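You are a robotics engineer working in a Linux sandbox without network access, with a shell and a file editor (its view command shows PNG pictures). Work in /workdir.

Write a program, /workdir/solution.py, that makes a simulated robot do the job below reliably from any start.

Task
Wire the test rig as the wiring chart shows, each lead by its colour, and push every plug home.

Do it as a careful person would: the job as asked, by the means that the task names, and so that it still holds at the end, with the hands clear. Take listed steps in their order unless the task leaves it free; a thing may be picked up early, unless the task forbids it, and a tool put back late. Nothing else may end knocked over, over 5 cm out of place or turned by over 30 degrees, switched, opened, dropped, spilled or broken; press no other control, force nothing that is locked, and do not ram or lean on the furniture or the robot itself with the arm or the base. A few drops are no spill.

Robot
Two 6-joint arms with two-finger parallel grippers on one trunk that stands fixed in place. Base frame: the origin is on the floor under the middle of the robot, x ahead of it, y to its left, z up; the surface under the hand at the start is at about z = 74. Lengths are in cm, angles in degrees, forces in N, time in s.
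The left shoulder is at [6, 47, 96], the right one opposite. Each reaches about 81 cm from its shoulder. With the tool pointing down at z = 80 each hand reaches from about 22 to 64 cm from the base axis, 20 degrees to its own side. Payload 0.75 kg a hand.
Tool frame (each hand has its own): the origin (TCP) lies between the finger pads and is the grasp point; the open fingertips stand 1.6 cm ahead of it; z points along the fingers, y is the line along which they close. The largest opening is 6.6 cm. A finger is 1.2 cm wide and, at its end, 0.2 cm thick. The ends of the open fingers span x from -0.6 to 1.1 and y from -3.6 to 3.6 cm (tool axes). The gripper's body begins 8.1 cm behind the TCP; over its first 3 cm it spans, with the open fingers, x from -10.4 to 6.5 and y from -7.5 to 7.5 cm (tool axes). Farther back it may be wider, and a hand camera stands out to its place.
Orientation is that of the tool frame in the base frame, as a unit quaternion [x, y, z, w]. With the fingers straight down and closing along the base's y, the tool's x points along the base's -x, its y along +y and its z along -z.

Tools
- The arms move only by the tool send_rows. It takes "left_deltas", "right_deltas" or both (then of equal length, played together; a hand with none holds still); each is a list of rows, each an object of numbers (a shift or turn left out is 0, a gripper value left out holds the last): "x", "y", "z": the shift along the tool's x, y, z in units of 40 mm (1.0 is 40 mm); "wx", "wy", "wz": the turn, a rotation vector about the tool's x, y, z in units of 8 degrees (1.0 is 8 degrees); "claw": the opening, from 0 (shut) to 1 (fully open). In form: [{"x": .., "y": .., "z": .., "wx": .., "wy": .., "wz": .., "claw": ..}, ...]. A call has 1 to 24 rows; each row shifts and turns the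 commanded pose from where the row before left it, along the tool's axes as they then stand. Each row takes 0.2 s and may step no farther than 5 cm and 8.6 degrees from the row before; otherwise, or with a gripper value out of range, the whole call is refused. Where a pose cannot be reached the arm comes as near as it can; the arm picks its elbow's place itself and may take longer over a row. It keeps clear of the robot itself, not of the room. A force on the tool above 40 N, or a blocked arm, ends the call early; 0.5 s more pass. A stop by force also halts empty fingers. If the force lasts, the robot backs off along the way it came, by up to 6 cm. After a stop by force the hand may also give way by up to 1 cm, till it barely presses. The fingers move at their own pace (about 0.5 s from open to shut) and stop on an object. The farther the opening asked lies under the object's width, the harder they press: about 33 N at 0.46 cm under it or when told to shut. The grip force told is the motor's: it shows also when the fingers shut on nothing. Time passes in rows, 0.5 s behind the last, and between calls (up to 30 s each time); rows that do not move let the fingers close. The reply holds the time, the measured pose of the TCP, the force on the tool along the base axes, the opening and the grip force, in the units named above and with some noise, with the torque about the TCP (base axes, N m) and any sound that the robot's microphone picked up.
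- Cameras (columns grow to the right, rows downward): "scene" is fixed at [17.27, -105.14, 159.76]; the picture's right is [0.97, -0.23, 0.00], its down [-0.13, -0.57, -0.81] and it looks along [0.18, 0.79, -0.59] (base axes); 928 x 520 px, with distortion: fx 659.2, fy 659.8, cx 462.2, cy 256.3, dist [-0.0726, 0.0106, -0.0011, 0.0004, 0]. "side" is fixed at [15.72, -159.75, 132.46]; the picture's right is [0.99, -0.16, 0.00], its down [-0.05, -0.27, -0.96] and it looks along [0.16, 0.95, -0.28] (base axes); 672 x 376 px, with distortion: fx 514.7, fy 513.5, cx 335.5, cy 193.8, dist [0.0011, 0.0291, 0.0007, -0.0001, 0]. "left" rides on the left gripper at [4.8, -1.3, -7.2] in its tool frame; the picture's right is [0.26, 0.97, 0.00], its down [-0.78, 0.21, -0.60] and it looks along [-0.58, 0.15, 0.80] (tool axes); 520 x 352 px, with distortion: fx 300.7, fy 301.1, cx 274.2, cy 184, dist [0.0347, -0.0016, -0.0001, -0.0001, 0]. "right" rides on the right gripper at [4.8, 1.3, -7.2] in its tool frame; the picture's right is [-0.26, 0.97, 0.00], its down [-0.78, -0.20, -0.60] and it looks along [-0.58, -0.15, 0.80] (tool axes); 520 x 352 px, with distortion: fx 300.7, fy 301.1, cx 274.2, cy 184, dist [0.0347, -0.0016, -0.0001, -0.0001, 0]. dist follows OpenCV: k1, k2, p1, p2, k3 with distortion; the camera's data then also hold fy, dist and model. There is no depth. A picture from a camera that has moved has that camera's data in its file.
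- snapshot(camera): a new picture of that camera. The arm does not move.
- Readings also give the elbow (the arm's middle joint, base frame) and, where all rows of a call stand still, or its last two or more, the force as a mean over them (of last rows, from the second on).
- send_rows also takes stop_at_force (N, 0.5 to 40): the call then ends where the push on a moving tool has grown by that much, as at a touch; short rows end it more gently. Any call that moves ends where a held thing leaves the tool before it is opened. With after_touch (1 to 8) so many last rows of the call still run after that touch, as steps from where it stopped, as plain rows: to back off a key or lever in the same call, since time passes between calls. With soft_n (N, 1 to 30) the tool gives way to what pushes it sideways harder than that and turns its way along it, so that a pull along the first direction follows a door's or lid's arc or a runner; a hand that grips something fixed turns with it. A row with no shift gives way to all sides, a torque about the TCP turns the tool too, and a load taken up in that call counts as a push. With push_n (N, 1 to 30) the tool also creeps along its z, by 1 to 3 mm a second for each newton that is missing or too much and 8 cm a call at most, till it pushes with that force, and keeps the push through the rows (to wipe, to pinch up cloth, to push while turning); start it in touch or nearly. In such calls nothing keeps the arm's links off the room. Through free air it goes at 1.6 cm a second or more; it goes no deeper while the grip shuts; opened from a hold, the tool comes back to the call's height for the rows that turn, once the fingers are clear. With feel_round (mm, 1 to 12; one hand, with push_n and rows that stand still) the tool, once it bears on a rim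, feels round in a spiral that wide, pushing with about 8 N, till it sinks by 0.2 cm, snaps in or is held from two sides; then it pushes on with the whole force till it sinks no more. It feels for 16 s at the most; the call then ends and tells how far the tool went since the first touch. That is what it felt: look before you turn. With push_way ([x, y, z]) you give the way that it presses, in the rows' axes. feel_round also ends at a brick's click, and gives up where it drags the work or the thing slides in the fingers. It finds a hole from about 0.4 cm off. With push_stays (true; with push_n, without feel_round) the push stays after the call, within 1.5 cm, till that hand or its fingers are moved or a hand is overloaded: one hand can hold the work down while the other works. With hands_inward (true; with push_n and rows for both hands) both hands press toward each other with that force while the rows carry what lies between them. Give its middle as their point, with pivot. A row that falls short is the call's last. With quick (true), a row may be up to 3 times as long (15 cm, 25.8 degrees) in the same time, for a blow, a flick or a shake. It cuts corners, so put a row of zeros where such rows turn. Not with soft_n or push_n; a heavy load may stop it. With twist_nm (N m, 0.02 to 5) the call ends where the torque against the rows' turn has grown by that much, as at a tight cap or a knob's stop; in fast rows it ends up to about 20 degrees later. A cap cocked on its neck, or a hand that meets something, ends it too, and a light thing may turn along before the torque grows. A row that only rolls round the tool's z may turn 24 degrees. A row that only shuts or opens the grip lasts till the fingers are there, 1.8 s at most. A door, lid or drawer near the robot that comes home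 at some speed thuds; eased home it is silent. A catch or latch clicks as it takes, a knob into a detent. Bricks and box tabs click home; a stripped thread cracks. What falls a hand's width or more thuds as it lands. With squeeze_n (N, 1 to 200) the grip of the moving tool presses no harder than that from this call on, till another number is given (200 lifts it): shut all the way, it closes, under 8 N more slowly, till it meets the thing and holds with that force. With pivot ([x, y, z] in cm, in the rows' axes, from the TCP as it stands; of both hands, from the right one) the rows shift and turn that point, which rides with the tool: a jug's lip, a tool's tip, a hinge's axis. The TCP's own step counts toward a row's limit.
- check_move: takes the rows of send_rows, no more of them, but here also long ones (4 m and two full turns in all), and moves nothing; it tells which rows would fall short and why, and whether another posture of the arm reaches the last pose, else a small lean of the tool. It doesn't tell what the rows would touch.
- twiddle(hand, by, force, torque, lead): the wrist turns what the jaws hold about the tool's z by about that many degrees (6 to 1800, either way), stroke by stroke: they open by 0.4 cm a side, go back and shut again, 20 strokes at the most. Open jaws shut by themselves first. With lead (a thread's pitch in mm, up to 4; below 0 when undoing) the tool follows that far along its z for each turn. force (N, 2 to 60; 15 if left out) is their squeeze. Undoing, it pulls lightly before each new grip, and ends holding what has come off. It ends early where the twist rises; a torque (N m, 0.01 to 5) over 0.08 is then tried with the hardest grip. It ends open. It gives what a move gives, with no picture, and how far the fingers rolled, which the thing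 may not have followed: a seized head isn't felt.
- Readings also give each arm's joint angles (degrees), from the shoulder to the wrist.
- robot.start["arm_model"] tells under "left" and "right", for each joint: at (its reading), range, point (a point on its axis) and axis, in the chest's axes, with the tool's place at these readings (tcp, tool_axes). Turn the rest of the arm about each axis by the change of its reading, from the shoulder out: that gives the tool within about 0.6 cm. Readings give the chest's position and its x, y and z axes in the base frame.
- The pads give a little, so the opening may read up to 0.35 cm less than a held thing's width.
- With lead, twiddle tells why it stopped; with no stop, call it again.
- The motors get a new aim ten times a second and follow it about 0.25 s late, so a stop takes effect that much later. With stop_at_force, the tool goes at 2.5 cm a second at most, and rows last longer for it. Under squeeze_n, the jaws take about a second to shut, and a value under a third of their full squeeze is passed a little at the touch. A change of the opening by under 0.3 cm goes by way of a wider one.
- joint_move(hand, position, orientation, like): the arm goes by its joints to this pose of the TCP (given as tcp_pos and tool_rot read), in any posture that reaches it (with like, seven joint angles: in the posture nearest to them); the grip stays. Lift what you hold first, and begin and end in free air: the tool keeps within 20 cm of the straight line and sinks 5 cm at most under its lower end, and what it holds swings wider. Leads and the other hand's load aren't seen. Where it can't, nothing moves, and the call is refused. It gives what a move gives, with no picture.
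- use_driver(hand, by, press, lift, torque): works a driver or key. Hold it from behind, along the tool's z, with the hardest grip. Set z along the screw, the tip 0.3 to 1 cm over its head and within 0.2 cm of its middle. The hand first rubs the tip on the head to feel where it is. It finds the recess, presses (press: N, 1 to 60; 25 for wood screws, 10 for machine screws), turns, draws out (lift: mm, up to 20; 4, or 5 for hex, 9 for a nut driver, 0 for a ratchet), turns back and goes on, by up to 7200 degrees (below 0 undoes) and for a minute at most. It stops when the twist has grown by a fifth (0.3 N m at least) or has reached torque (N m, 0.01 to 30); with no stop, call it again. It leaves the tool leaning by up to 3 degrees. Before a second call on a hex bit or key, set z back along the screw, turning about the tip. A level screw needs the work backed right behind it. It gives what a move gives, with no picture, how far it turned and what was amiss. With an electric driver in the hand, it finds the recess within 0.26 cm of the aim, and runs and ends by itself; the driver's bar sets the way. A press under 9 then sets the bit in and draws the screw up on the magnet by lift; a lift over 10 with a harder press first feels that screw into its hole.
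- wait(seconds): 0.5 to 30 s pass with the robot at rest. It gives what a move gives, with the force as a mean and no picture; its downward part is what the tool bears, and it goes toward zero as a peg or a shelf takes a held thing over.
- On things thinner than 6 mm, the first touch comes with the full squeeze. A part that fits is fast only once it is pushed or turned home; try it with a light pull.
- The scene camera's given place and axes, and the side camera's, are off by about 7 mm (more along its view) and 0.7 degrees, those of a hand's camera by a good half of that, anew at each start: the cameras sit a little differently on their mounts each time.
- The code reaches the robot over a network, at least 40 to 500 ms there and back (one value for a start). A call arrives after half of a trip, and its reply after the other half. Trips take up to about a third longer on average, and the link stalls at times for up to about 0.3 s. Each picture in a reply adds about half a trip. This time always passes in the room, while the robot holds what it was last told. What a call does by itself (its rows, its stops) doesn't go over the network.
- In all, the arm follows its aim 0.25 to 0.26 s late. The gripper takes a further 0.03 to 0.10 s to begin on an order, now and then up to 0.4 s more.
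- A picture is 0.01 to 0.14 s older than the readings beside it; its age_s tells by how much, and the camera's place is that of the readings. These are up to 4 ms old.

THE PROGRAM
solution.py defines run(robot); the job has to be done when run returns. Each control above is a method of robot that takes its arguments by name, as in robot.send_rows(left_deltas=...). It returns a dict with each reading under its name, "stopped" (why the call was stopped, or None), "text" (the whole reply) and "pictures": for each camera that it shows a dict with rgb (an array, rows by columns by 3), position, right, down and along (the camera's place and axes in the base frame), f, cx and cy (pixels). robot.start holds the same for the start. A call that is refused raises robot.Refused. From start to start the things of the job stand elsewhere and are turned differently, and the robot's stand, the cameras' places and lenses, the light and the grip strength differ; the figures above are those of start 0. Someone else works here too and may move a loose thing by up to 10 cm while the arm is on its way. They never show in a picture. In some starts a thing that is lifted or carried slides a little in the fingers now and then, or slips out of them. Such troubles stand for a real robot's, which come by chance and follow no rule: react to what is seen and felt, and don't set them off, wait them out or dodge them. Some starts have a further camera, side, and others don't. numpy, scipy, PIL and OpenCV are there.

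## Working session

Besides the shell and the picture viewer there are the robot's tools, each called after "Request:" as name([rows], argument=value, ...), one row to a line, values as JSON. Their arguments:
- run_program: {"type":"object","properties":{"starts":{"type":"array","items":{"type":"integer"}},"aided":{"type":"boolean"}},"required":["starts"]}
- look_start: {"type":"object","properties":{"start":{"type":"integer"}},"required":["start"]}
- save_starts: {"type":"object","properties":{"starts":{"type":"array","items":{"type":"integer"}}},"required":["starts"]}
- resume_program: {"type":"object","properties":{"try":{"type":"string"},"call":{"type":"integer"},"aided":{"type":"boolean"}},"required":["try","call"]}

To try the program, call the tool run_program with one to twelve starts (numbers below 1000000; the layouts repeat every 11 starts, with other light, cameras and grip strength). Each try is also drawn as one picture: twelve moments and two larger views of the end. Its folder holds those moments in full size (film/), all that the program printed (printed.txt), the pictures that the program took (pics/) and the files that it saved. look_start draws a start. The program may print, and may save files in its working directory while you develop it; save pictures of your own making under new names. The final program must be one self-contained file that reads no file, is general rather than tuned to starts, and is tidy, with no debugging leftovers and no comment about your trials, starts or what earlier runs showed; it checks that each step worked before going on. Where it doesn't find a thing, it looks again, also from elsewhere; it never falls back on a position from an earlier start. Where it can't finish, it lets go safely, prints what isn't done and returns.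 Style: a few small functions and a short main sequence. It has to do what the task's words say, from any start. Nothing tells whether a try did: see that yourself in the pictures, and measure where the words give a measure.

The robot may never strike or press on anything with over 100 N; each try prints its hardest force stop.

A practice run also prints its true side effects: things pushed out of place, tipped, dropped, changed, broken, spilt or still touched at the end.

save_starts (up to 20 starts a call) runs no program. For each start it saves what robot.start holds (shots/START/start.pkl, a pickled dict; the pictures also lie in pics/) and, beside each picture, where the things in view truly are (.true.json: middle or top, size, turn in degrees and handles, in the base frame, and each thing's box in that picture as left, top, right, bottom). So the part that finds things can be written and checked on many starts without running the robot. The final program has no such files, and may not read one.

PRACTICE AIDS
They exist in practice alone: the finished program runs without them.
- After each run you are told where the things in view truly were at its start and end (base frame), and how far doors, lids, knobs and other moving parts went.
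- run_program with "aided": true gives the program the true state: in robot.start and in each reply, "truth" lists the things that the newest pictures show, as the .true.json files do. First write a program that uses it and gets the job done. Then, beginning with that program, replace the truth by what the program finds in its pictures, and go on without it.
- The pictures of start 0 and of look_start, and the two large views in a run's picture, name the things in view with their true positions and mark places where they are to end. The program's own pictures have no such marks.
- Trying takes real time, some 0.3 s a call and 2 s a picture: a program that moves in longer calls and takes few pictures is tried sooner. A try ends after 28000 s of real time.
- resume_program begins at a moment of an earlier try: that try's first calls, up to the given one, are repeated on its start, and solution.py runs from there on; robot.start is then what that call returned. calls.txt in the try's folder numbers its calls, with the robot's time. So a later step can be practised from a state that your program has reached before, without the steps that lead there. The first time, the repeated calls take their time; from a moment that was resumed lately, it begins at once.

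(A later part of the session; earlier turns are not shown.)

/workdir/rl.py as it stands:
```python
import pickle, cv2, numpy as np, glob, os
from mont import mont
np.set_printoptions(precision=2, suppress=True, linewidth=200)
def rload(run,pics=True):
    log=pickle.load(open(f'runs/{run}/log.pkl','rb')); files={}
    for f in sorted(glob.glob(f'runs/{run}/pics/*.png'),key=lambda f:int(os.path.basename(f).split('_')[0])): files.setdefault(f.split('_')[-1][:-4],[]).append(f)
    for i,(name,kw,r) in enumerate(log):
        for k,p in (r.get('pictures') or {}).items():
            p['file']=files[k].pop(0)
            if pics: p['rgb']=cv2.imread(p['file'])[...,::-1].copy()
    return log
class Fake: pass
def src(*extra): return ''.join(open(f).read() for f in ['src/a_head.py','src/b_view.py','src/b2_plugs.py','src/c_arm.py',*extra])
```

```bash
cd /workdir && cp -r src src_020 && (python replay.py 020_start1 020_start2 020_start4 > /tmp/r1.log 2>&1 &) ; for s in 0 3 9; do echo == $s; grep -E "PLAN|DO|lay|MISHAP|MISS|ROLL|GONE|POP|PRESS|gaps|survey" runs/020_start$s/notes.txt | grep -v PLAN | cut -c1-170; done; cat replay.py | head -50
```

```text
== 0
37 survey or(-7,16,-9) or(-9,10,-11) re(-7,35,1) re(-7,41,0) bl(-19,24,23) bl(-17,18,23) wh(-10,-13,-11) wh(-9,-7,-8)? pu(-4,5,-21) pu(-6,-1,-18) gr(-7,-43,-3)? gr(-7,-37
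41 DO left (-0.40 16 False) True True 0.00 red [-7.27 41.16  0.67] 0.62 -0.28
64 DO left (-0.40 16 False) True True 0.00 red [-6.94 34.72  0.65] 13.39 -0.48
85 seat CONTROLLER socket 1 34 0.77 0.99 [-0.05  0.02 -0.04] -0.50 15.35
92 DO right (-0.40 16 False) True True 0.00 yellow [ -5.37 -21.24   0.61] -27.09 -0.40
118 DO right (-0.40 16 False) True True 0.00 yellow [ -3.07 -16.54   0.61] 17.69 -0.22
132 MISS (0 0) [-0.09  0.06  0.01] 6 [0.03 0.03 0.02] 8 [ 0.07  0.05 -0.  ]
150 DO left (-0.40 16 False) True True 0.78 orange [-7.51 16.28  0.66] -11.27 -0.81
174 DO left (-0.40 16 False) True True 0.00 orange [-8.47 10.51  0.66] -29.94 -0.54
199 DO left (-0.40 26 False) True True 0.00 white [-8.65 -6.8   0.58] -9.92 1.14
226 DO left (-0.40 31 False) True True 0.00 white [ -9.62 -11.91   0.87] -60.09 5.36
239 MISS (0 0) [-0.03  0.41 -0.55] 6 [ 0.11 -0.24  0.64] 8 [ 0.14 -0.26  0.53]
254 seat CONTROLLER socket 3 45 1.00 0.99 [ 0.01 -0.01  0.01] 0.41 15.50
258 DO left (-0.40 16 False) False False 1.76 purple [-5.91 -1.03  0.58] -20.87 -0.54
263 lay [-5.59 -1.25] -20.52 [-10.5  -2.5] 0.00
273 DO right (-0.40 16 False) True True 0.40 purple [-10.49  -3.33   0.56] -20.78 -1.15
302 DO right (-0.40 16 False) True True 0.00 green [ -6.8  -42.82   0.67] -0.43 -0.96
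324 DO right (-7.30 2 False) True False 2.84 green [ -6.77 -35.9    0.69] -51.66 0.10
330 lay [-10.42 -31.1 ] -54.55 [ -9. -19.] 20.00
339 DO right (-0.40 21 False) True True 0.00 green [ -5.83 -26.97   0.69] -33.52 -0.79
360 seat CONTROLLER socket 5 38 0.84 0.96 [-0.03  0.01  0.02] 0.41 14.73
365 DO left (-0.40 16 False) True True 0.80 blue [-17.13  21.49   0.7 ] 8.74 -0.58
389 DO left (-0.40 16 False) True True 0.00 blue [-15.19  16.55   0.7 ] -44.62 -1.35
409 seat CONTROLLER socket 2 36 0.80 0.99 [-0.    0.01 -0.01] -0.71 15.09
409 seat CONTROLLER socket 1 33 0.77 0.99 [-0.18  0.05 -0.01] -2.34 15.79
411 survey pu(-3,4,33) missing 0
414 DO right (-8.80 10 False) True False 2.93 purple [-3.46  4.01  0.61] 34.66 0.09
420 lay [-8.63  0.45] 34.60 [-12.   -5.5] -20.00
429 DO right (-0.40 26 False) True True 0.00 purple [-6.3  -3.27  0.58] -2.59 -2.15
449 seat CONTROLLER socket 4 33 0.72 0.94 [0.   0.04 0.05] 0.88 14.54
449 seat CONTROLLER socket 5 38 0.86 0.95 [-0.04 -0.02  0.01] 1.17 15.20
458 seat CONTROLLER socket 2 32 0.70 0.99 [-0.08  0.03  0.05] 1.16 18.89
458 seat CONTROLLER socket 1 35 0.80 0.99 [-0.23  0.04  0.  ] -3.27 19.56
460 seat CONTROLLER socket 4 9 0.20 0.67 [-0.23 -0.18 -0.01] -5.39 18.72
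460 seat CONTROLLER socket 3 13 0.28 0.51 [-0.84  0.04 -0.02] -0.74 19.44
462 seat CONTROLLER socket 2 34 0.76 0.98 [ 0.18 -0.14  0.04] -2.06 20.69
462 seat CONTROLLER socket 3 47 1.00 0.99 [ 0.05 -0.19  0.05] 2.44 18.66
467 gaps [-0.    0.07  0.03  0.01  0.03  0.23 -0.18 -0.13 -0.    0.04  0.08  0.13  0.01 -0.02]
472 PRESS CONTROLLER socket 1 0.23 1.18
480 seat CONTROLLER socket 1 36 0.82 0.99 [-0.01  0.03 -0.03] -0.87 15.25
488 seat CONTROLLER socket 2 35 0.78 0.99 [-0.04  0.02  0.02] -0.77 19.45
488 seat CONTROLLER socket 3 46 1.00 0.99 [-0.17  0.01  0.03] 3.73 18.73
491 seat CONTROLLER socket 4 32 0.71 0.94 [ 0.04 -0.    0.04] -0.73 17.86
491 seat CONTROLLER socket 5 29 0.64 0.95 [ 0.01 -0.03 -0.01] 0.59 18.59
495 gaps [ 0.02  0.12  0.14  0.06  0.05  0.01  0.04  0.09 -0.04 -0.01  0.06  0.07  0.01  0.06]
== 3
35 survey or(-6,11,15) or(-4,5,18) re(-5,33,31) re(-8,38,31) bl(-10,20,-8) bl(-9,27,-6) wh(-3,-8,3) wh(-2,-15,4)? pu(-12,-4,-14) pu(-10,2,-14)? gr(-7,-37,-34) gr(-4,-32,-
39 DO left (-0.40 16 False) True True 0.00 red [-8.04 38.37  0.65] 31.83 -0.06
62 DO left (-0.40 16 False) True True 0.00 red [-4.67 33.1   0.65] 35.50 0.19
82 seat CONTROLLER socket 1 36 0.84 0.99 [ 0.04 -0.02 -0.02] -0.59 15.39
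86 DO left (-0.40 16 False) True True 0.30 orange [-5.88 10.9   0.65] 19.14 0.34
109 DO left (-0.40 16 False) True True 0.00 orange [-6.12 12.7   0.66] -37.68 0.23
131 DO left (-0.40 16 False) True True 0.00 blue [-9.12 25.69  0.68] 4.25 -0.11
155 DO left (-0.40 16 False) True True 1.02 blue [-9.69 20.24  0.69] -1.31 -0.56
175 seat CONTROLLER socket 2 41 0.91 0.99 [ 0.03 -0.02 -0.01] -0.34 15.39
175 seat CONTROLLER socket 1 35 0.81 0.99 [-0.13  0.04  0.  ] -1.19 16.06
181 DO left (-0.40 26 False) True True 0.00 white [-2.78 -8.43  0.55] 4.45 1.25
208 DO left (-0.40 26 False) True True 0.00 white [ -2.67 -13.55   0.57] -39.66 1.01
212 MISHAP a finger came down on something
222 DO left (-0.40 26 False) True True 1.20 white [ -2.64 -13.61   0.56] -39.63 1.13
238 MISS (0 0) [-0.09 -0.05  0.11] 6 [0.36 0.01 0.07] 8 [ 0.33 -0.22 -0.08] 10 [ 0.34 -0.23 -0.09] 13 [ 0.35 -0.22 -0.1 ] 17 [ 0.36 -0.21 -0.12]
253 seat CONTROLLER socket 3 45 1.00 0.99 [-0.37 -0.    0.11] -0.68 15.13
253 seat CONTROLLER socket 2 39 0.91 0.99 [-0.05 -0.02  0.06] -0.93 15.75
258 DO right (-0.40 21 False) True True 0.00 green [ -3.71 -31.86   0.67] -33.11 0.41
279 seat CONTROLLER socket 5 35 0.78 0.96 [-0.07 -0.05  0.03] -0.27 16.07
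283 DO right (-0.40 16 False) True True 0.00 green [ -6.73 -37.01   0.68] -51.71 -0.83
310 DO left (-0.40 16 False) True True 0.00 purple [-12.18  -3.65   0.59] -19.78 -1.03
317 lay [-5.45 -4.26] -0.11 [-15.  -1.] 80.00
327 DO right (-0.40 16 False) True True 0.40 purple [-11.98  -0.8    0.58] 33.91 -1.86
354 DO left (-0.40 16 False) False False 1.82 purple [-10.41   2.09   0.58] 1.60 0.54
360 lay [-14.05   2.14] 1.88 [-13.5  -1. ] 0.00
369 DO left (-0.40 16 False) True True 0.40 purple [-12.86  -0.49   0.57] 44.52 -1.17
389 seat CONTROLLER socket 3 39 0.85 0.93 [-0.2   0.03  0.  ] 1.46 16.12
389 seat CONTROLLER socket 4 41 0.89 0.95 [-0.04 -0.03  0.01] 0.98 15.39
392 DO right (-8.30 2 False) True False 2.90 yellow [-11.84 -18.31   0.6 ] 19.94 -0.07
398 lay [-17.48 -20.36] 25.52 [-15. -28.] 0.00
407 DO right (-0.40 16 False) True True 0.00 yellow [-15.13 -28.13   0.61] 1.48 -0.15
432 DO right (-0.40 16 False) True True 0.00 yellow [-13.35 -16.74   0.61] 48.08 -0.95
461 seat CONTROLLER socket 2 40 0.87 0.99 [-0.03  0.01  0.04] 0.94 19.11
461 seat CONTROLLER socket 1 34 0.77 0.99 [-0.15  0.02  0.01] -1.69 19.78
463 seat CONTROLLER socket 3 46 0.98 0.99 [-0.25  0.02  0.03] 0.02 19.52
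463 seat CONTROLLER socket 4 40 0.87 0.96 [-0.08 -0.    0.04] 1.08 18.87
466 seat CONTROLLER socket 5 34 0.77 0.94 [-0.09 -0.04  0.01] -0.96 19.01
472 gaps [-0.04 -0.03 -0.02  0.01  0.    0.15  0.03  0.17  0.08  0.09  0.04  0.04 -0.05 -0.04]
477 PRESS CONTROLLER socket 3 0.17 1.69
485 seat CONTROLLER socket 3 43 0.93 0.99 [-0.1  -0.   -0.02] 0.66 15.55
485 seat CONTROLLER socket 2 42 0.91 0.99 [-0.02  0.01  0.04] -0.51 16.22
493 seat CONTROLLER socket 2 38 0.84 0.99 [-0.01  0.02  0.03] 1.30 18.89
493 seat CONTROLLER socket 1 34 0.77 0.99 [-0.15  0.04  0.  ] -1.57 19.56
496 seat CONTROLLER socket 4 36 0.78 0.95 [-0.08 -0.05  0.05] -0.21 18.50
496 seat CONTROLLER socket 5 36 0.80 0.92 [-0.16 -0.11  0.04] -0.27 19.22
504 gaps [-0.06 -0.04 -0.05  0.02 -0.02  0.15  0.01  0.02  0.08  0.16  0.04  0.03 -0.07  0.  ]
== 9
29 survey or(-10,8,-9) or(-11,2,-3)? re(-8,33,27) re(-11,39,26) bl(-8,26,7) bl(-8,20,8) wh(-13,-6,19) wh(-12,-12,20) pu(-2,3,-12) pu(-4,-3,-11) gr(-15,-31,26)? gr(-12,-37
33 DO left (-0.40 16 False) True True 0.00 red [-11.    38.83   0.65] 26.72 -0.02
58 DO left (-0.40 16 False) True True 0.00 red [-8.15 33.26  0.65] 25.78 -0.12
77 seat CONTROLLER socket 1 35 0.81 0.99 [-0.03  0.04 -0.03] -0.32 15.23
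82 DO right (-0.40 16 False) True True 0.00 yellow [ -6.31 -28.1    0.61] -35.42 -0.06
109 DO right (-0.40 16 False) True True 0.00 yellow [ -2.8  -23.25   0.61] -3.20 -0.55
131 survey or(-10,8,-9) or(-11,2,-3)? bl(-8,20,8) bl(-8,26,9) wh(-13,-6,19) wh(-11,-12,23)? pu(-2,4,-17) pu(-4,-3,-11) gr(-15,-31,24) gr(-12,-37,24)? missing 0
136 DO left (-0.40 16 False) True True 0.00 orange [-9.99  7.86  0.67] -10.97 -0.31
160 DO left (-0.40 16 False) True True 0.00 orange [-11.44   4.42   0.66] -78.83 -1.28
185 DO right (-0.40 16 False) True False 0.80 white [-13.31  -5.61   0.57] 21.26 -1.44
190 lay [-13.42  -5.81] 21.15 [-16.5  -2.5] 0.00
200 DO left (-0.40 16 False) True True 0.40 white [-16.07  -2.31   0.58] 18.02 -1.70
227 DO left (-0.40 31 False) True True 0.00 white [-11.43  -9.66   0.57] -59.26 -1.64
234 lay [-4.87 -0.25] -0.07 [-6.  -5.5] -20.00
243 DO left (-0.40 31 False) True True 0.40 white [-5.98 -5.58  0.59] -37.41 -1.80
263 seat CONTROLLER socket 3 42 0.95 0.99 [-0.    0.02  0.01] -0.03 15.02
267 DO left (-0.40 16 False) True True 0.00 blue [-8.39 25.64  0.71] 8.61 -0.97
292 DO left (-0.40 16 False) True True 1.02 blue [-7.52 19.49  0.7 ] 9.30 -1.85
312 seat CONTROLLER socket 2 33 0.79 0.99 [-0.03  0.01 -0.01] -0.95 15.14
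312 seat CONTROLLER socket 1 34 0.79 0.99 [-0.07  0.04  0.02] -1.61 15.82
314 DO left (-3.30 18 False) True False 2.60 purple [-3.78 -2.59  0.6 ] -21.13 -0.15
320 lay [-7.93 -0.6 ] -20.95 [-13.5  -8.5] -60.00
330 DO right (-0.40 16 False) True True 0.00 purple [-13.57  -8.48   0.59] -60.17 0.34
355 DO right (-9.30 2 False) True False 2.96 green [-14.67 -31.44   0.69] 23.37 0.01
361 lay [-19.97 -33.59] 23.48 [-21.  -26.5] 40.00
368 DO right (-4.30 2 False) True False 2.66 green [-19.12 -31.48   0.69] -1.57 0.02
374 lay [-24.18 -31.42] 1.29 [-21. -22.] 40.00
383 DO right (-0.40 16 False) True True 0.00 green [-21.12 -21.97   0.68] 39.88 -0.51
396 MISS (0 0) [-0.01  0.03  0.05] 6 [ 0.08  0.29 -0.05] 8 [ 0.09  0.34 -0.11]
410 seat CONTROLLER socket 5 37 0.82 0.95 [ 0.02  0.04 -0.01] -0.04 15.70
414 DO right (-0.40 16 False) True True 0.00 green [-12.8  -36.5    0.69] -34.04 -0.06
438 survey pu(-3,2,-134)? missing 0
440 survey pu(-2,3,30)? missing 0
449 survey pu(-2,3,30)? missing 0
452 DO right (-7.80 18 False) True False 2.87 purple [-2.37  2.74  0.61] 32.82 -0.32
458 lay [-7.65 -0.21] 29.91 [-10.5  -5.5] -20.00
467 DO right (-0.40 26 False) True True 0.00 purple [-7.37 -3.67  0.58] -3.18 -1.40
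474 lay [-5.31 -4.46] -0.25 [-12.  -4.] 60.00
483 DO right (-0.40 26 False) True True 0.40 purple [-12.11  -3.87   0.58] 49.45 -1.33
490 lay [-5.41 -4.34] 0.07 [-12.  -4.] 80.00
499 DO right (-0.40 26 False) True True 0.80 purple [-11.93  -3.52   0.58] 56.90 -1.32
519 seat CONTROLLER socket 5 35 0.80 0.94 [-0.03  0.   -0.  ] 0.17 16.54
519 seat CONTROLLER socket 4 35 0.76 0.94 [0.01 0.05 0.05] 1.35 15.85
528 seat CONTROLLER socket 2 34 0.76 0.99 [-0.01  0.02  0.03] 1.17 18.89
528 seat CONTROLLER socket 1 33 0.77 0.99 [-0.01  0.03  0.02] -1.88 19.60
530 seat CONTROLLER socket 2 29 0.66 0.99 [-0.07 -0.    0.06] -0.61 20.33
530 seat CONTROLLER socket 4 38 0.81 0.95 [0.02 0.02 0.04] 1.11 18.92
530 seat CONTROLLER socket 3 46 0.98 0.99 [-0.17 -0.01  0.03] -0.81 19.63
535 gaps [-0.03  0.08 -0.06 -0.01  0.08  0.01  0.07  0.09 -0.02  0.03  0.16  0.05  0.01  0.06]
"""python replay.py RUN... : replays the run's own program on its log; stores every glance and the job's state after it -> runs/RUN/views.pkl"""
import sys,pickle,os,re,io,contextlib
from rl import *
class Refused(Exception): pass
class Replay:
    Refused=Refused
    def __init__(s,log): s.log=log; s.i=0; s.start=log[0][2]
    def __getattr__(s,name):
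        def call(**kw):
            s.i+=1
            n,k,r=s.log[s.i]; assert n==name,(s.i,n,name)
            if 'refused' in r: raise Refused(r['refused'])
            if r.get('pictures'):
                r=dict(r,pictures={k:dict(p,rgb=cv2.imread(p['file'])[...,::-1].copy(),index=s.i) for k,p in r['pictures'].items()})
            return r
        return call
for run in sys.argv[1:]:
    log=rload(run,False); text=open(f'runs/{run}/solution.py').read().split('# ---- dev recorder')[0]
    for p in log[0][2]['pictures'].values(): p['rgb']=cv2.imread(p['file'])[...,::-1].copy()
    g={'__name__':'m'}; exec(text,g); g['note']=lambda *a,**k:None
    rp=Replay(log); out={}; look=g['Job'].look; glance=g['Job'].glance
    def state(job):
        return dict(done=[s.name for s in job.done],wiring={s.name:c for s,c in job.wiring.items()},setbacks=dict(job.setbacks),views=[v.picture['index'] for v in job.views],
            plugs=[(p.colour,p.kind,p.pose,p.quality,p.view.picture['index']) for p in job.plugs],parked=[a.side for a in job.parked],
            arms=[dict(calibration=a.calibration,joints=a.joints,reported=a.reported,covariance=a.covariance,opening=a.opening) for a in job.arms])
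    def myglance(job,arm,*a,**k):
        pic,view=glance(job,arm,*a,**k)
        out[rp.i]=dict(pose=pic.pose,joints=pic.joints,opening=pic.opening,side=arm.side,tic=arm.tool_in_camera(),cal=arm.calibration,file=pic.picture['file'],lens={k:v for k,v in pic.picture.items() if k!='rgb'},kind='glance',**state(job))
        return pic,view
    def mylook(job,arm,*a,**k):
        v=look(job,arm,*a,**k); out[rp.i].update(state(job),kind='look'); return v
    g['Job'].look=mylook; g['Job'].glance=myglance
    try:
        with contextlib.redirect_stdout(io.StringIO()): g['run'](rp)
    except Exception as e: print('ended',repr(e))
    pickle.dump(out,open(f'runs/{run}/views.pkl','wb')); print(run,rp.i,len(log),len(out))
```

```bash
cd /workdir && cat > nt.sh <<'E'
#!/bin/bash
# nt.sh RUN a b
awk -v a=${2:-0} -v b=${3:-99999} '$1>=a && $1<=b' runs/$1/notes.txt | grep -E "^[0-9]+ (DO|lay|MISHAP|MISS|ROLL|GONE|POP|PRESS|gaps|survey|back|grip) ?" | sed -e 's/False/F/g; s/True/T/g' | awk '{ if ($2=="grip") printf(" g%s",$3); else if ($2=="back") printf(" back"); else printf("\n%s", substr($0,1,130)) }'; echo
E
chmod +x nt.sh; ./nt.sh 020_start1
```

```text
35 survey or(-6,12,-9) or(-5,18,-7) re(-10,41,6) re(-10,34,6) bl(-14,19,3) bl(-13,13,2) wh(-8,-8,-18) wh(-11,-14,-19) pu(-11,4,16)
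39 DO left (-0.40 16 F) T T 0.00 red [-10.45  40.58   0.65] 5.06 0.28 g1.20
62 DO left (-0.40 16 F) T T 0.00 red [-9.63 34.18  0.65] 13.69 -0.57 g1.18
88 DO right (-0.40 16 F) T T 0.00 yellow [-10.49 -27.41   0.61] 26.27 -0.62 g1.09
115 DO right (-0.40 16 F) T T 0.00 yellow [-13.04 -21.71   0.61] 38.09 -0.83 g1.08
122 lay [ -5.94 -28.65] -0.09 [ -6.  -26.5] 0.00
131 DO right (-0.40 16 F) T T 0.40 yellow [ -5.61 -26.66   0.62] 8.35 -0.97 g1.11
156 DO left (-0.40 16 F) T T 0.00 orange [-5.23 17.81  0.66] -9.53 -0.58 g1.19
179 DO left (0.10 16 F) T T 0.39 orange [-6.04 11.45  0.65] -9.10 0.17 g1.22
204 DO left (-0.40 35 F) T T 0.00 white [-8.24 -8.59  0.55] -19.90 3.49 g1.71
231 DO right (-0.40 16 F) T F 0.80 white [-11.32 -13.87   1.14] -50.96 20.78 g1.69
237 lay [-11.43 -13.44] -50.65 [-15. -13.] -80.00
247 DO left (-0.40 35 F) T T 0.40 white [-14.75 -13.91   0.84] -80.21 5.86 g1.68
272 DO right (0.10 26 F) T T 0.30 purple [-8.77  3.25  0.6 ] 16.15 4.29
276 MISHAP a finger came down on something
284 DO right (-0.40 21 F) T T 1.29 purple [-9.75  2.71  0.6 ] 19.71 0.89 g1.67
308 DO right (-0.40 26 F) T T 0.80 purple [-11.62   5.31   0.57] 53.72 -1.83 g1.71
315 lay [-5.6 -4.3] 0.29 [-9. -4.] 80.00
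324 survey bl(-14,19,3) bl(-13,14,0) pu(-8,-1,42) gr(-8,-37,-1) gr(-8,-43,2) missing 0
328 DO right (-0.40 16 F) F F 2.40 purple [-7.62 -1.    0.59] 42.00 4.29 g1.72
333 lay [-7.45 -1.3 ] 41.31 [-10.5  -5.5] 0.00
342 DO right (-0.40 16 F) F F 2.59 purple [-8.92 -2.17  0.59] 29.94 1.44 g1.68
347 lay [-9.08 -2.27] 29.70 [-10.5   2. ] 40.00
358 DO left (-0.40 26 F) F F 3.70 purple [-10.72   2.07   1.34] 42.55 35.33 g0.00
364 MISHAP the fingers shut on nothing
373 DO right (0.10 26 F) T T 3.50 purple [-10.21   2.48   0.6 ] 45.50 5.95 g1.67
380 lay [-5.03 -4.18] -0.08 [-13.5   3.5] 80.00
392 DO left (-0.40 16 F) T T 0.09 blue [-12.81  14.59   0.7 ] 1.61 -1.30 g1.50 back
417 DO left (-0.40 16 F) F F 1.76 blue [-13.69  19.4    0.7 ] 4.00 -1.05 g1.49
422 lay [-13.84  19.29] 3.85 [-18.   18.5] -60.00
431 DO left (-0.40 16 F) T T 0.40 blue [-12.72  19.42   0.7 ] -13.23 -0.66 g1.48
456 DO right (-0.40 31 F) T T 3.60 purple [-11.13   1.28   0.94] 52.09 20.66 g1.70 back
480 DO right (-0.40 16 F) T T 0.00 green [ -8.22 -43.52   0.69] 0.13 -0.86 g1.49
502 survey gr(-8,-36,-7)? missing 0
506 survey gr(-8,-36,-6) missing 0
510 DO right (-0.40 16 F) F F 1.94 green [ -7.92 -36.4    0.71] -7.58 -0.95 g1.28 back
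516 lay [-11.23 -35.85] -7.59 [-10.5 -38.5] 0.00
517 ROLL 1.27
533 DO right (-0.40 16 F) T T 2.00 green [-11.13 -38.76   0.7 ] -33.91 -0.93 g1.31
538 lay [-11.26 -38.83] -34.05 [-13.5 -41.5] -40.00
539 ROLL 1.30
553 DO right (-7.80 2 F) T F 2.87 green [-14.2  -41.06   0.7 ] -69.25 0.13 g0.20 back
559 lay [-15.79 -35.41] -76.04 [-21.  -17.5] 80.00
571 DO right (-3.30 2 F) T F 2.60 green [-16.38 -19.27   0.7 ] 62.54 0.24 g0.19 back
577 lay [-17.62 -23.29] 68.27 [-18.  -20.5] 68.27
586 DO right (-0.40 16 F) T T 1.40 green [-17.48 -19.37   0.7 ] 80.22 2.01 g1.50
604 MISS (0 0) [ 0.08 -0.18 -0.13] 6 [ 0.56 -0.09  0.07] 8 [ 1.05  0.02 -0.03] 10 [ 1.16  0.06 -0.04] 13 [ 1.24  0.05 -0.07] 17 [ 
605 MISHAP stopped in row 5 (right hand): the force on the tool passed its limit at 40 N (the readings are from after the stop); t
611 DO right (-4.80 2 F) T F 2.69 green [-0.51 -8.49  0.7 ] 1.41 -0.04 g0.10
616 MISHAP the fingers shut on nothing
622 DO right (-4.30 10 F) T F 3.06 green [-0.53 -8.02  0.71] -2.65 -0.14 g0.02
627 MISHAP the fingers shut on nothing
637 survey gr(-1,-9,164)? missing 0
639 survey gr(-0,-7,-164)? missing 0
659 gaps [-0.08 -0.02 -0.09 -0.05 -0.02  0.13  0.03  0.25  0.02  0.01 -0.03 -0.03  0.  ]
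664 PRESS CONTROLLER socket 3 0.25 1.68
681 survey gr(-1,-9,-164)? missing 0
683 DO right (-8.80 2 F) T F 3.33 green [-0.63 -8.59  0.7 ] -7.75 -0.08 g0.00
688 MISHAP the fingers shut on nothing
700 survey gr(-1,-9,166)? missing 0
702 survey gr(-0,-7,-164)? missing 0
710 survey gr(-1,-9,0)? missing 0
712 DO right (-4.80 2 F) T F 3.89 green [-0.78 -8.59  0.71] -6.72 -0.13 g0.01
717 MISHAP the fingers shut on nothing
727 survey gr(-1,-8,166)? missing 0
743 gaps [-0.07 -0.02 -0.06 -0.   -0.01  0.15  0.04  0.07  0.07  0.01 -0.03 -0.06  0.02]
768 survey  missing 1
794 survey  missing 1
820 survey  missing 1
827 survey gr(-1,-9,164)? missing 0
835 survey gr(-1,-8,-175)? missing 0
835 gaps [-0.07 -0.02 -0.06 -0.   -0.01  0.15  0.04  0.07  0.07  0.01 -0.03 -0.06  0.02]
860 survey  missing 1
886 survey  missing 1
889 survey gr(-0,-7,-163)? missing 0
897 survey gr(-1,-9,154)? missing 0
899 survey gr(-0,-7,-161)? missing 0
899 gaps [-0.07 -0.02 -0.06 -0.   -0.01  0.15  0.04  0.07  0.07  0.01 -0.03 -0.06  0.02]
```

View /workdir/runs/020_start1/film.png

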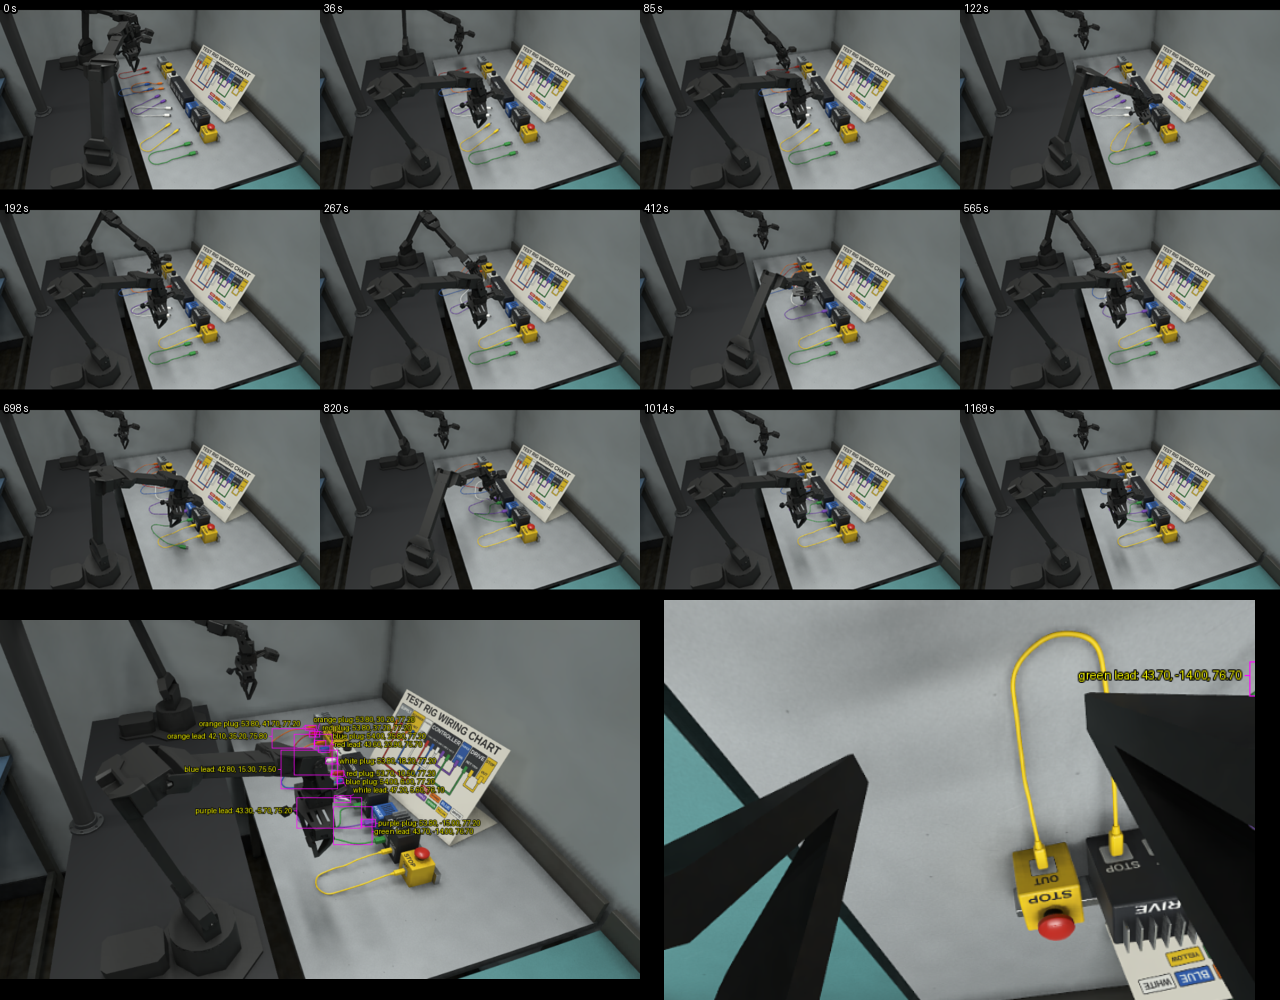

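```bash
cd /workdir && cat ll.py; awk '$1>=586 && $1<=612' runs/020_start1/notes.txt | cut -c1-260; python ll.py 020_start1 594 611
```

```text
import sys
from rl import *
log=rload(sys.argv[1],False); a,b=map(int,sys.argv[2:4])
for i in range(a,b+1):
    n,kw,r=log[i]
    if n=='snapshot': print(i,'snap',kw['camera']); continue
    if 'refused' in r: print(i,r); continue
    s='left' if 'left_deltas' in kw else 'right'
    rows=kw[s+'_deltas']
    print(i,s[0],len(rows),'t%.0f'%r['time_s'],r[s+'_tcp_pos'],'F',r[s+'_force'],'w',r[s+'_gripper_width'],'claw' if 'claw' in rows[0] else '', r['text'].partition('heard')[2][:30].split('\n')[0], (r['stopped'] or '')[:60])
586 reg 8 0.90 61 0.69 [ 0.24 -0.09  0.61]
586 depth 0.81 [-1.16  2.02 -2.03  0.23  0.16 -0.  ]
586 DO right (-0.40 16 False) True True 1.40 green [-17.48 -19.37   0.7 ] 80.22 2.01
590 down [0.02 0.18 0.09] [-5.1 -4.3  2.5]
591 grip 1.50 1.60 [-4.5 -2.3  1.8]
593 reg 1 1.10 17 0.59 [0.03 0.04 0.04]
593 reg 8 1.10 18 0.67 [-0.03  0.09 -0.06]
593 held 0.55
593 hold [-0.29  5.66  1.47] [-0.01 -0.08  0.12] 1.50
604 MISS (0 0) [ 0.08 -0.18 -0.13] 6 [ 0.56 -0.09  0.07] 8 [ 1.05  0.02 -0.03] 10 [ 1.16  0.06 -0.04] 13 [ 1.24  0.05 -0.07] 17 [ 1.28  0.07 -0.08] 21 [ 1.37  0.07 -0.06]
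605 MISHAP stopped in row 5 (right hand): the force on the tool passed its limit at 40 N (the readings are from after the stop); the commanded pose is now the measured one
609 regret gr0.0
609 PLAN 33 green CONTROLLER socket 5 [-0. -9.] t 820 82
611 regret gr0.0
611 DO right (-4.80 2 False) True False 2.69 green [-0.51 -8.49  0.7 ] 1.41 -0.04
594 r 3 t806 [50.26, -8.08, 78.46] F [-1.5, -0.9, 2.9] w 1.5   
595 r 2 t807 [51.5, -8.21, 78.65] F [-8.7, -9.3, 0.7] w 1.5   
596 r 1 t808 [51.57, -8.3, 78.37] F [-6.0, -5.9, 1.8] w 1.5   
597 r 1 t808 [52.12, -8.69, 78.07] F [-8.8, -8.7, 1.3] w 1.5   
598 r 4 t810 [52.84, -8.58, 78.11] F [-11.2, -9.3, 1.4] w 1.5   
599 r 4 t811 [53.33, -8.42, 78.05] F [-17.7, -11.4, 3.7] w 1.49   
600 r 2 t812 [53.43, -8.31, 78.08] F [-24.9, -14.3, 6.1] w 1.49   
601 r 1 t813 [53.51, -8.32, 78.05] F [-14.4, -4.1, 4.2] w 1.49   
602 r 1 t814 [53.56, -8.31, 78.04] F [-18.9, -7.1, 2.9] w 1.49   
603 r 1 t814 [53.65, -8.32, 78.05] F [-22.8, -8.6, 1.2] w 1.49   
604 r 1 t815 [53.88, -8.34, 77.97] F [-14.4, 1.6, -1.5] w 1.49   
605 r 6 t816 [53.55, -8.78, 78.15] F [-9.0, -8.3, -1.2] w 1.53  : snap stopped in row 5 (right hand): the force on the tool passed 
606 r 1 t818 [53.7, -8.88, 78.16] F [-7.8, -7.3, 0.3] w 2.89 claw  
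607 r 3 t819 [52.53, -8.83, 79.9] F [10.3, 8.6, -4.7] w 2.89   
608 r 3 t820 [50.55, -8.87, 82.65] F [9.4, 8.6, -3.5] w 6.56 claw  
609 snap right
610 r 8 t822 [49.2, -13.02, 91.58] F [-13.2, -9.1, -2.1] w 6.56 claw  
611 snap right
```

```bash
cd /workdir && for s in 2 10; do echo == $s; ./nt.sh 020_start$s 0 1000; done
```

```text
== 2

31 survey or(-12,18,6) or(-11,11,6) re(-7,38,10) re(-5,44,7) bl(-3,26,-12) bl(-2,32,-12) wh(-5,-7,2) wh(-5,-13,0) pu(-3,-1,5) pu(-
35 DO left (-0.40 16 F) T T 0.00 orange [-11.95  17.64   0.66] 5.06 -0.99 g1.20
58 DO left (-0.40 16 F) T T 0.00 orange [-10.86  11.93   0.65] -63.20 0.29 g1.21
65 lay [-5.37 28.63] 0.11 [-13.5  18.5] -80.00
74 survey re(-5,44,7) re(-7,39,7) or(-11,14,-62) bl(-2,32,-13) bl(-3,26,-15) wh(-5,-7,2) wh(-5,-13,0) pu(-3,-1,5) pu(-3,6,3) gr(-1
78 DO left (-0.40 16 F) T T 0.40 orange [-10.92  14.56   0.65] -62.30 -0.30 g1.19
101 DO right (-0.80 16 F) T F 1.10 white [-4.75 -6.93  0.59] 2.86 -2.40 g1.66
106 lay [-4.58 -6.91] 2.48 [-9.  -8.5] -40.00
116 DO left (-0.40 39 F) T T 0.40 white [-7.65 -8.59  0.54] -17.02 3.19 g1.69
142 DO right (-0.40 16 F) T F 0.80 white [ -4.67 -11.73   0.58] -47.47 2.49 g1.67
148 lay [ -4.74 -11.82] -47.55 [-10.5 -11.5] -60.00
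158 DO left (-0.40 31 F) T T 0.40 white [-10.86 -11.     0.87] -64.21 4.91 g1.69
182 DO right (-0.40 16 F) T T 0.00 green [-13.22 -32.63   0.68] -7.06 -0.67 g1.50
207 DO right (-0.40 16 F) T T 0.00 green [-14.25 -40.25   0.69] -78.85 0.77 g1.49
230 DO right (-0.40 16 F) T T 0.00 yellow [ -6.75 -25.21   0.61] 30.95 -0.96 g1.08 back
256 DO right (-0.40 16 F) T T 0.67 yellow [ -9.5  -19.72   0.61] 31.25 0.24 g1.08
263 lay [ -5.99 -28.75] -0.23 [-12. -28.] -60.00
272 DO right (0.10 16 F) T T 1.41 yellow [ -9.88 -24.59   0.61] -27.60 -0.09 g1.08
296 DO left (-0.40 16 F) T F 0.80 purple [-3.17  5.61  0.6 ] 5.61 -0.76 g1.69
301 lay [-3.07  5.77] 5.89 [-9.  5.] 60.00
312 survey re(-6,39,8) re(-5,44,7) bl(-4,27,-16) bl(-2,32,-14) pu(-9,5,44) pu(-3,-1,20)? missing 0
317 DO right (-0.80 31 F) T T 1.41 purple [-2.99 -0.77  0.61] 20.92 -1.89 g1.71
323 MISHAP stopped in row 5 (right hand): the force on the tool passed its limit at 40 N (the readings are from after the stop); t
331 DO right (-0.40 16 F) T T 1.60 purple [-5.89 -1.88  0.59] 29.75 -1.87 g1.82
344 MISS (0 0) [-0.67  0.79 -0.04] 6 [-0.76  0.54 -0.41] 8 [-0.81  0.36 -0.47]
351 MISS (0 0.15) [-1.18  0.98 -0.53] 6 [-1.39  1.27 -0.58] 8 [-1.4   0.7  -0.47]
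352 lay [ -4.36 -17.3 ] 0.40 [-10.5  -5.5] 80.00
353 ROLL 0.53
359 POP
368 GONE CONTROLLER socket 3
377 gaps [ 0.02 -0.03 -0.   -0.    0.17  0.01  0.04]
381 PRESS DRIVE socket 1 0.17 1.49
391 survey re(-5,44,8) re(-6,39,5) bl(-2,32,-14) bl(-4,26,-16) wh(-2,-1,81) pu(-10,5,54) pu(-9,-3,74) missing 0
393 DO right (-3.30 2 F) T F 2.60 purple [-9.23 -2.6   0.6 ] 74.38 0.03 g0.17 back
399 lay [-10.69  -7.  ] 74.00 [-12.   -8.5] 40.00
409 DO right (-6.80 2 F) T F 2.81 white [-5.78 -7.1   0.6 ] 61.05 -0.21 g0.00
415 MISHAP the fingers shut on nothing
423 DO right (-0.40 31 F) T T 1.00 purple [-11.02   3.16   0.57] 44.74 -1.47 g1.71
446 DO right (-0.40 16 F) T F 0.80 white [-8.09 -4.67  0.61] 50.34 0.58 g1.70
451 lay [-7.97 -4.83] 50.57 [-19.5   6.5] 60.00
460 DO right (-0.40 16 F) T T 0.00 purple [-11.59  -8.86   0.58] -43.67 -1.27 g1.68
486 DO right (0.10 16 F) T F 1.80 white [-16.93  -1.5    0.62] 51.49 0.62
490 MISHAP a finger came down on something
498 survey re(-5,44,8) re(-6,39,5) bl(-2,32,-14) bl(-4,26,-9) missing 1
501 DO left (-3.30 2 F) T F 3.62 blue [-2.35 32.41  0.7 ] -14.20 -0.08 g0.22 back
508 lay [-6.58 33.43] -14.56 [-6. 35.] -14.56
517 DO left (-0.40 16 F) T T 1.02 blue [-5.82 35.28  0.71] -14.59 -1.40 g1.51
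541 DO left (-0.40 39 F) T T 0.00 blue [-4.   26.31  0.69] 6.52 -0.72
545 MISHAP a finger came down on something
551 DO left (-8.80 2 F) T F 2.93 blue [-3.65 26.2   0.71] 14.07 0.02 g0.23 back
557 lay [-9.39 24.73] 5.29 [-12.    9.5] -40.00
566 DO left (-0.40 16 F) F F 2.64 blue [-10.08  14.81   0.7 ] -0.00 -1.06 g1.50
572 lay [-10.07  14.94] 0.36 [-13.5  17. ] 20.00
581 DO left (-0.40 16 F) T T 1.00 blue [-12.73  16.56   0.69] 5.63 0.04 g1.50
605 DO left (-0.40 16 F) T T 0.00 red [-6.45 42.44  0.66] 43.44 -0.81 g1.19
628 DO left (-0.40 16 F) T T 0.00 red [-6.04 35.38  0.65] 51.40 -0.25 g1.15 back
649 POP
651 GONE SUPPLY socket 2
664 gaps [-0.01  0.12  0.29  0.09  0.    0.03 -0.   -0.02  0.02  0.06 -0.04  0.01]
669 PRESS SCANNER socket 2 0.29 1.48
684 survey re(-1,20,94) missing 1
691 survey re(-1,20,96) wh(-18,-2,63)? missing 0
696 DO right (0.50 16 F) T F 3.10 white [-17.9   -1.72   0.59] 64.73 -0.05 g1.68
701 lay [-17.88  -1.42] 64.98 [-19.5   0.5] 20.00
710 DO right (-0.40 16 F) F F 4.12 white [-15.43  -2.77   0.58] 2.02 0.52 g1.69
715 lay [-15.19  -2.54] 1.86 [-13.5   0.5] 20.00
725 DO left (-0.40 31 F) T T 2.40 white [-13.31   0.21   0.56] 27.63 -0.39 g1.68
732 lay [-5.53  0.1 ] 0.08 [-16.5   2. ] -80.00
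741 DO left (-0.40 31 F) T T 3.19 white [-14.64   0.62   0.64] -55.20 0.21 g1.71
754 MISS (0 0) [ 0.03 -0.12 -0.1 ] 6 [ 0.11 -0.18  0.45] 8 [ 0.13 -0.33  0.32]
761 MISS (0 0.15) [-0.15 -0.09 -0.07] 6 [ 0.12 -0.05  0.07] 8 [ 0.17 -0.19  0.01]
764 lay [-4.81  0.01] -0.66 [-21.  -7.] -80.00
774 survey re(-1,20,96) wh(-20,-6,-73) missing 0
779 DO left (-0.40 31 F) T T 3.20 white [-20.38  -6.41   0.93] -72.54 0.43 g1.08
784 lay [-20.42  -6.51] -72.69 [-21.    0.5] 20.00
785 ROLL 1.08
793 DO left (-0.40 31 F) T T 3.60 white [-19.98  -0.01   1.07] -9.98 -10.76 g1.70
816 survey re(-1,20,78)? missing 0
820 survey re(-1,20,82) missing 0
824 survey re(-1,20,78) missing 0
839 gaps [ 0.01  0.11  0.01  0.14  0.02  0.02 -0.1   0.04  0.01  0.05  0.08 -0.03  0.01]
842 DO left (-13.30 2 F) T F 3.20 red [-1.33 20.21  0.65] 56.91 0.02 g0.00
847 MISHAP the fingers shut on nothing
855 survey re(-1,19,91) missing 0
859 survey re(-1,19,95) missing 0
863 survey re(-1,20,96)? missing 0
867 survey re(-1,19,91) missing 0
871 survey re(-1,19,95) missing 0
884 gaps [-0.    0.15  0.02  0.06  0.21  0.15  0.    0.03 -0.03  0.04  0.07 -0.05  0.06]
889 PRESS CONTROLLER socket 1 0.21 1.18
901 survey re(-1,19,94) missing 0
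905 survey re(-1,19,91) missing 0
909 survey re(-1,19,108)? missing 0
913 survey re(-1,19,92) missing 0
917 survey re(-1,19,93) missing 0
932 gaps [ 0.    0.08  0.01  0.04 -0.02  0.04 -0.03  0.07 -0.01  0.03  0.05 -0.06 -0.  ]
937 survey re(-1,19,92) missing 0
941 survey re(-1,19,93) missing 0
945 survey re(-1,19,102)? missing 0
949 survey re(-1,19,91) missing 0
953 survey re(-1,19,99) missing 0
953 gaps [ 0.    0.08  0.01  0.04 -0.02  0.04 -0.03  0.07 -0.01  0.03  0.05 -0.06 -0.  ]
== 10

37 survey or(-10,16,29) or(-6,10,35) re(-5,41,-6) re(-6,35,-3) bl(-4,16,34) bl(-7,21,37) wh(-8,-9,31)? wh(-5,-14,33) pu(-7,5,-11) 
41 DO left (-0.40 16 F) T T 0.00 red [-5.04 41.02  0.65] -6.35 0.00 g1.21
65 DO left (-0.40 16 F) T T 0.00 red [-5.57 34.62  0.65] 10.55 -1.16 g1.45 back
71 lay [-9.36 33.82] 10.03 [-9.  39.5] 0.00
72 ROLL 1.43
78 POP
80 GONE SUPPLY socket 2
80 gaps []
84 DO left (-0.40 16 F) T T 0.00 orange [-10.06  15.45   0.68] 31.13 -0.54 g1.20
106 DO left (0.50 21 F) T T 0.79 orange [-5.57  9.38  0.66] -22.14 -0.43 g1.20
113 lay [-5.39 28.39] -0.06 [-10.5  24.5] -60.00
120 DO left (-3.80 2 F) T F 2.63 orange [-9.52 24.27  0.65] -53.39 -0.16 g0.17 back
126 lay [-12.76  27.59] -38.86 [-12.   33.5] 0.00
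135 DO left (-0.40 16 F) T T 0.20 orange [-11.57  32.61   0.66] 5.65 0.47 g1.19
158 DO right (-0.40 16 F) T F 0.80 white [-8.16 -8.48  0.58] 31.99 -0.24 g1.72 back
164 lay [-11.16 -10.13] 32.19 [-15.   -8.5] -20.00
173 DO right (-0.40 16 F) T F 1.20 white [-13.19  -6.86   0.58] 21.01 -0.36 g1.72
178 lay [-12.7   -6.72] 20.78 [-21.   2.] 80.00
192 DO left (-0.40 16 F) T T 0.80 white [-20.77   1.14   0.87] 78.21 0.98 g1.72
219 DO right (-0.40 16 F) T F 0.80 white [ -4.83 -13.12   0.59] -38.12 0.68 g1.69
224 lay [ -4.96 -13.24] -37.99 [ -7.5 -10. ] -60.00
235 survey re(-5,40,-22) re(-8,40,21)? bl(-7,23,-32) bl(-8,27,3) wh(-7,-10,-49)? pu(-13,10,-58) pu(-9,22,-68)? gr(-7,-39,-11) gr(-
240 DO left (-0.40 31 F) T T 0.40 white [ -7.48 -10.27   0.56] -51.50 -0.02 g1.70
265 DO right (-0.40 16 F) T T 0.00 green [ -5.81 -32.82   0.67] -9.31 -0.91 g1.53
288 DO right (-0.40 16 F) T T 0.00 green [ -6.69 -37.9    0.7 ] -57.76 -0.56 g1.53
312 DO right (-0.40 16 F) T T 0.00 yellow [-14.98 -25.03   0.61] -32.90 0.03 g1.11
339 DO right (-0.40 16 F) T T 0.00 yellow [-15.95   2.26   0.61] 88.92 -0.94 g1.10
346 lay [ -6.02 -28.52] -0.42 [ -9. -31.] -80.00
355 DO right (-0.40 21 F) T T 0.40 yellow [ -2.76 -31.38   0.61] -25.24 -0.69 g1.12 back
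369 MISS (0 0) [-0.03  0.02  0.02] 6 [ 0.03  0.02 -0.04] 8 [ 0.07  0.06 -0.15]
388 DO left (-5.30 2 F) T F 2.72 purple [-13.07   9.76   0.6 ] -58.45 0.14 g0.27 back
394 lay [-15.88  15.04] -58.13 [-13.5   9.5] -58.13
403 DO left (-0.40 16 F) T F 0.80 purple [-13.27   9.56   0.59] -59.21 -0.21 g1.69
408 lay [-13.24   9.67] -59.17 [-15.    9.5] 60.00
417 DO left (-0.40 16 F) T F 1.20 purple [-14.12   9.64   0.59] 10.62 -0.20 g1.68
422 lay [-14.31   9.85] 10.50 [-16.5   8. ] 40.00
431 DO left (-0.40 16 F) T F 1.60 purple [-15.43   8.15   0.59] 4.53 -0.94 g1.67
436 lay [-15.34   7.98] 4.43 [-21.  14.] 60.00
443 DO left (-3.30 2 F) T F 2.60 purple [-19.16  12.43   0.61] 18.41 -0.08 g0.28 back
449 lay [-23.35  11.34] 12.57 [-21.   12.5] 40.00
458 DO left (-0.40 16 F) F F 2.17 purple [-20.54  11.3    0.6 ] 14.53 -1.05 g1.74 back
464 lay [-23.82  10.17] 14.51 [-21.   12.5] 40.00
475 DO left (-0.40 16 F) F F 2.57 purple [-20.17  11.83   0.6 ] 13.43 -1.64 g1.76 back
481 lay [-23.51  10.73] 13.09 [-21.   12.5] 40.00
490 DO left (-7.80 2 F) T F 2.87 purple [-20.22  11.8    0.61] 13.99 -0.05 g0.25 back
496 lay [-25.84  11.97] -61.07 [-21.   21.5] 0.00
505 DO left (-0.40 16 F) T F 1.50 purple [-22.23  16.88   0.59] -9.20 0.93 g1.69
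510 lay [-22.5   17.09] -9.45 [-12.   8.] 40.00
520 DO right (-0.80 42 F) T T 1.40 purple [-11.32   8.45   0.61] 19.83 5.63 g1.70
544 DO left (-0.40 16 F) F F 5.58 purple [-5.52 22.75  0.61] 29.91 -0.20
548 MISHAP a finger came down on something
556 DO left (-0.40 16 F) F F 2.89 purple [-5.63 22.92  0.93] 32.21 -1.10
560 MISHAP a finger came down on something
566 survey re(-9,40,6) re(-4,40,-34) bl(-2,24,53) bl(-7,26,72) pu(-6,22,32) missing 0
570 DO left (-0.40 16 F) T F 3.92 purple [-5.7  22.94  0.93] 31.80 -0.99
574 MISHAP a finger came down on something
580 survey re(-9,40,6) re(-5,40,-28) bl(-2,24,55) bl(-7,26,73) pu(-6,23,33) missing 0
584 DO left (-0.40 16 F) F F 5.25 purple [-6.29 22.56  2.14] 41.30 13.86 g1.11
589 lay [-6.67 22.45] 41.45 [-9. 14.] -60.00
590 ROLL 1.10
598 DO left (-0.80 16 F) T F 5.10 purple [-8.28 15.36  1.81] -59.83 11.78 g1.12
603 lay [-8.28 15.78] -59.63 [-15.    6.5] 20.00
604 ROLL 1.11
605 MISHAP stopped in row 5 (left hand): the arm was blocked; the commanded pose is now the measured one
611 survey re(-9,40,6) re(-5,40,-29) bl(-3,23,69) bl(-1,21,89) pu(-11,8,-66) missing 0
615 DO left (-0.40 42 F) T T 0.40 red [-4.6  39.48  0.66] -19.35 0.81 g1.42 back
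621 lay [-8.62 40.59] -19.76 [-10.5  44. ] 20.00
622 ROLL 0.00
628 POP
634 GONE SUPPLY socket 1
647 gaps [ 0.26  0.11  0.05  0.06  0.14  0.05 -0.08 -0.05]
652 PRESS SCANNER socket 1 0.26 1.21
662 survey or(-0,39,16)? re(-7,58,42) re(-8,39,-6) bl(-3,22,72) bl(-1,22,80) pu(-11,8,-66) missing 0
666 DO left (-0.40 16 F) T T 0.00 orange [-1.69 39.08  3.16] 12.00 -16.43 g1.20
673 lay [-5.34 39.65] -0.97 [-6.  42.5] 0.00
680 DO left (-4.80 2 F) T F 2.69 orange [-10.17  40.36   0.65] 43.02 0.04 g0.21 back
686 lay [-11.67  35.43] 93.91 [-13.5  33.5] 93.91
695 DO left (-0.40 16 F) T T 0.20 orange [-11.05  33.15   0.67] 8.79 -1.26 g1.20 back
709 MISS (0 0) [ 0.07  0.05 -0.  ] 6 [-0.08  0.14 -0.01] 8 [-0.01  0.15 -0.16]
725 DO left (-0.40 16 F) T T 0.80 red [-7.1  57.6   0.65] 41.89 0.97 g1.21
748 DO left (-0.40 16 F) F F 1.88 red [-6.3  32.39  0.66] -1.23 -0.39
752 MISHAP a finger came down on something
758 DO left (-4.80 2 F) T F 2.69 red [-6.34 32.4   0.65] -0.61 -0.02 g0.26 back
764 lay [-11.59  32.48] -0.55 [-10.5  33.5] -20.00
773 DO left (-0.40 16 F) T T 0.60 red [-10.39  32.88   0.65] -19.35 0.61 g1.23 back
798 DO left (-14.80 2 F) T F 3.29 blue [-1.35 23.2   0.71] 72.79 0.10 g0.17 back
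805 lay [-2.74 13.89] -5.48 [-18.  29.] 80.00
835 gaps [-0.01 -0.01  0.01  0.13  0.11  0.08  0.02  0.25 -0.01 -0.04 -0.05]
839 PRESS FORCE socket 1 0.25 0.00
852 DO left (-0.40 16 F) F F 2.62 blue [-8.28 15.49  0.69] -6.36 -0.04 g1.30 back
858 lay [-11.95  16.28] -6.27 [-13.5   9.5] 20.00
859 ROLL 1.30
865 POP
883 GONE CONTROLLER socket 1
900 gaps [ 0.16  0.2   0.06  0.25  0.25  0.05  0.01 -0.01  0.04]
905 PRESS SUPPLY socket 2 0.20 0.00
913 PRESS CAMERA socket 1 0.25 0.01
923 PRESS CONTROLLER socket 3 0.25 0.00
931 survey re(-2,36,-160)? re(-8,12,-35)? bl(-19,13,-78) wh(-0,-3,-1)? missing 6
937 DO left (-0.40 16 F) T T 0.00 red [-1.86 35.52  3.41] 4.25 -2.04
942 MISHAP a finger came down on something
950 survey wh(-0,-3,-1)? missing 8
975 survey re(-8,11,-13) wh(-0,15,4)? pu(-3,-10,-75)? missing 8
990 DO left (-0.40 16 F) T T 1.20 red [-7.99 11.22  0.65] -12.94 0.00
998 MISHAP a finger came down on something
```

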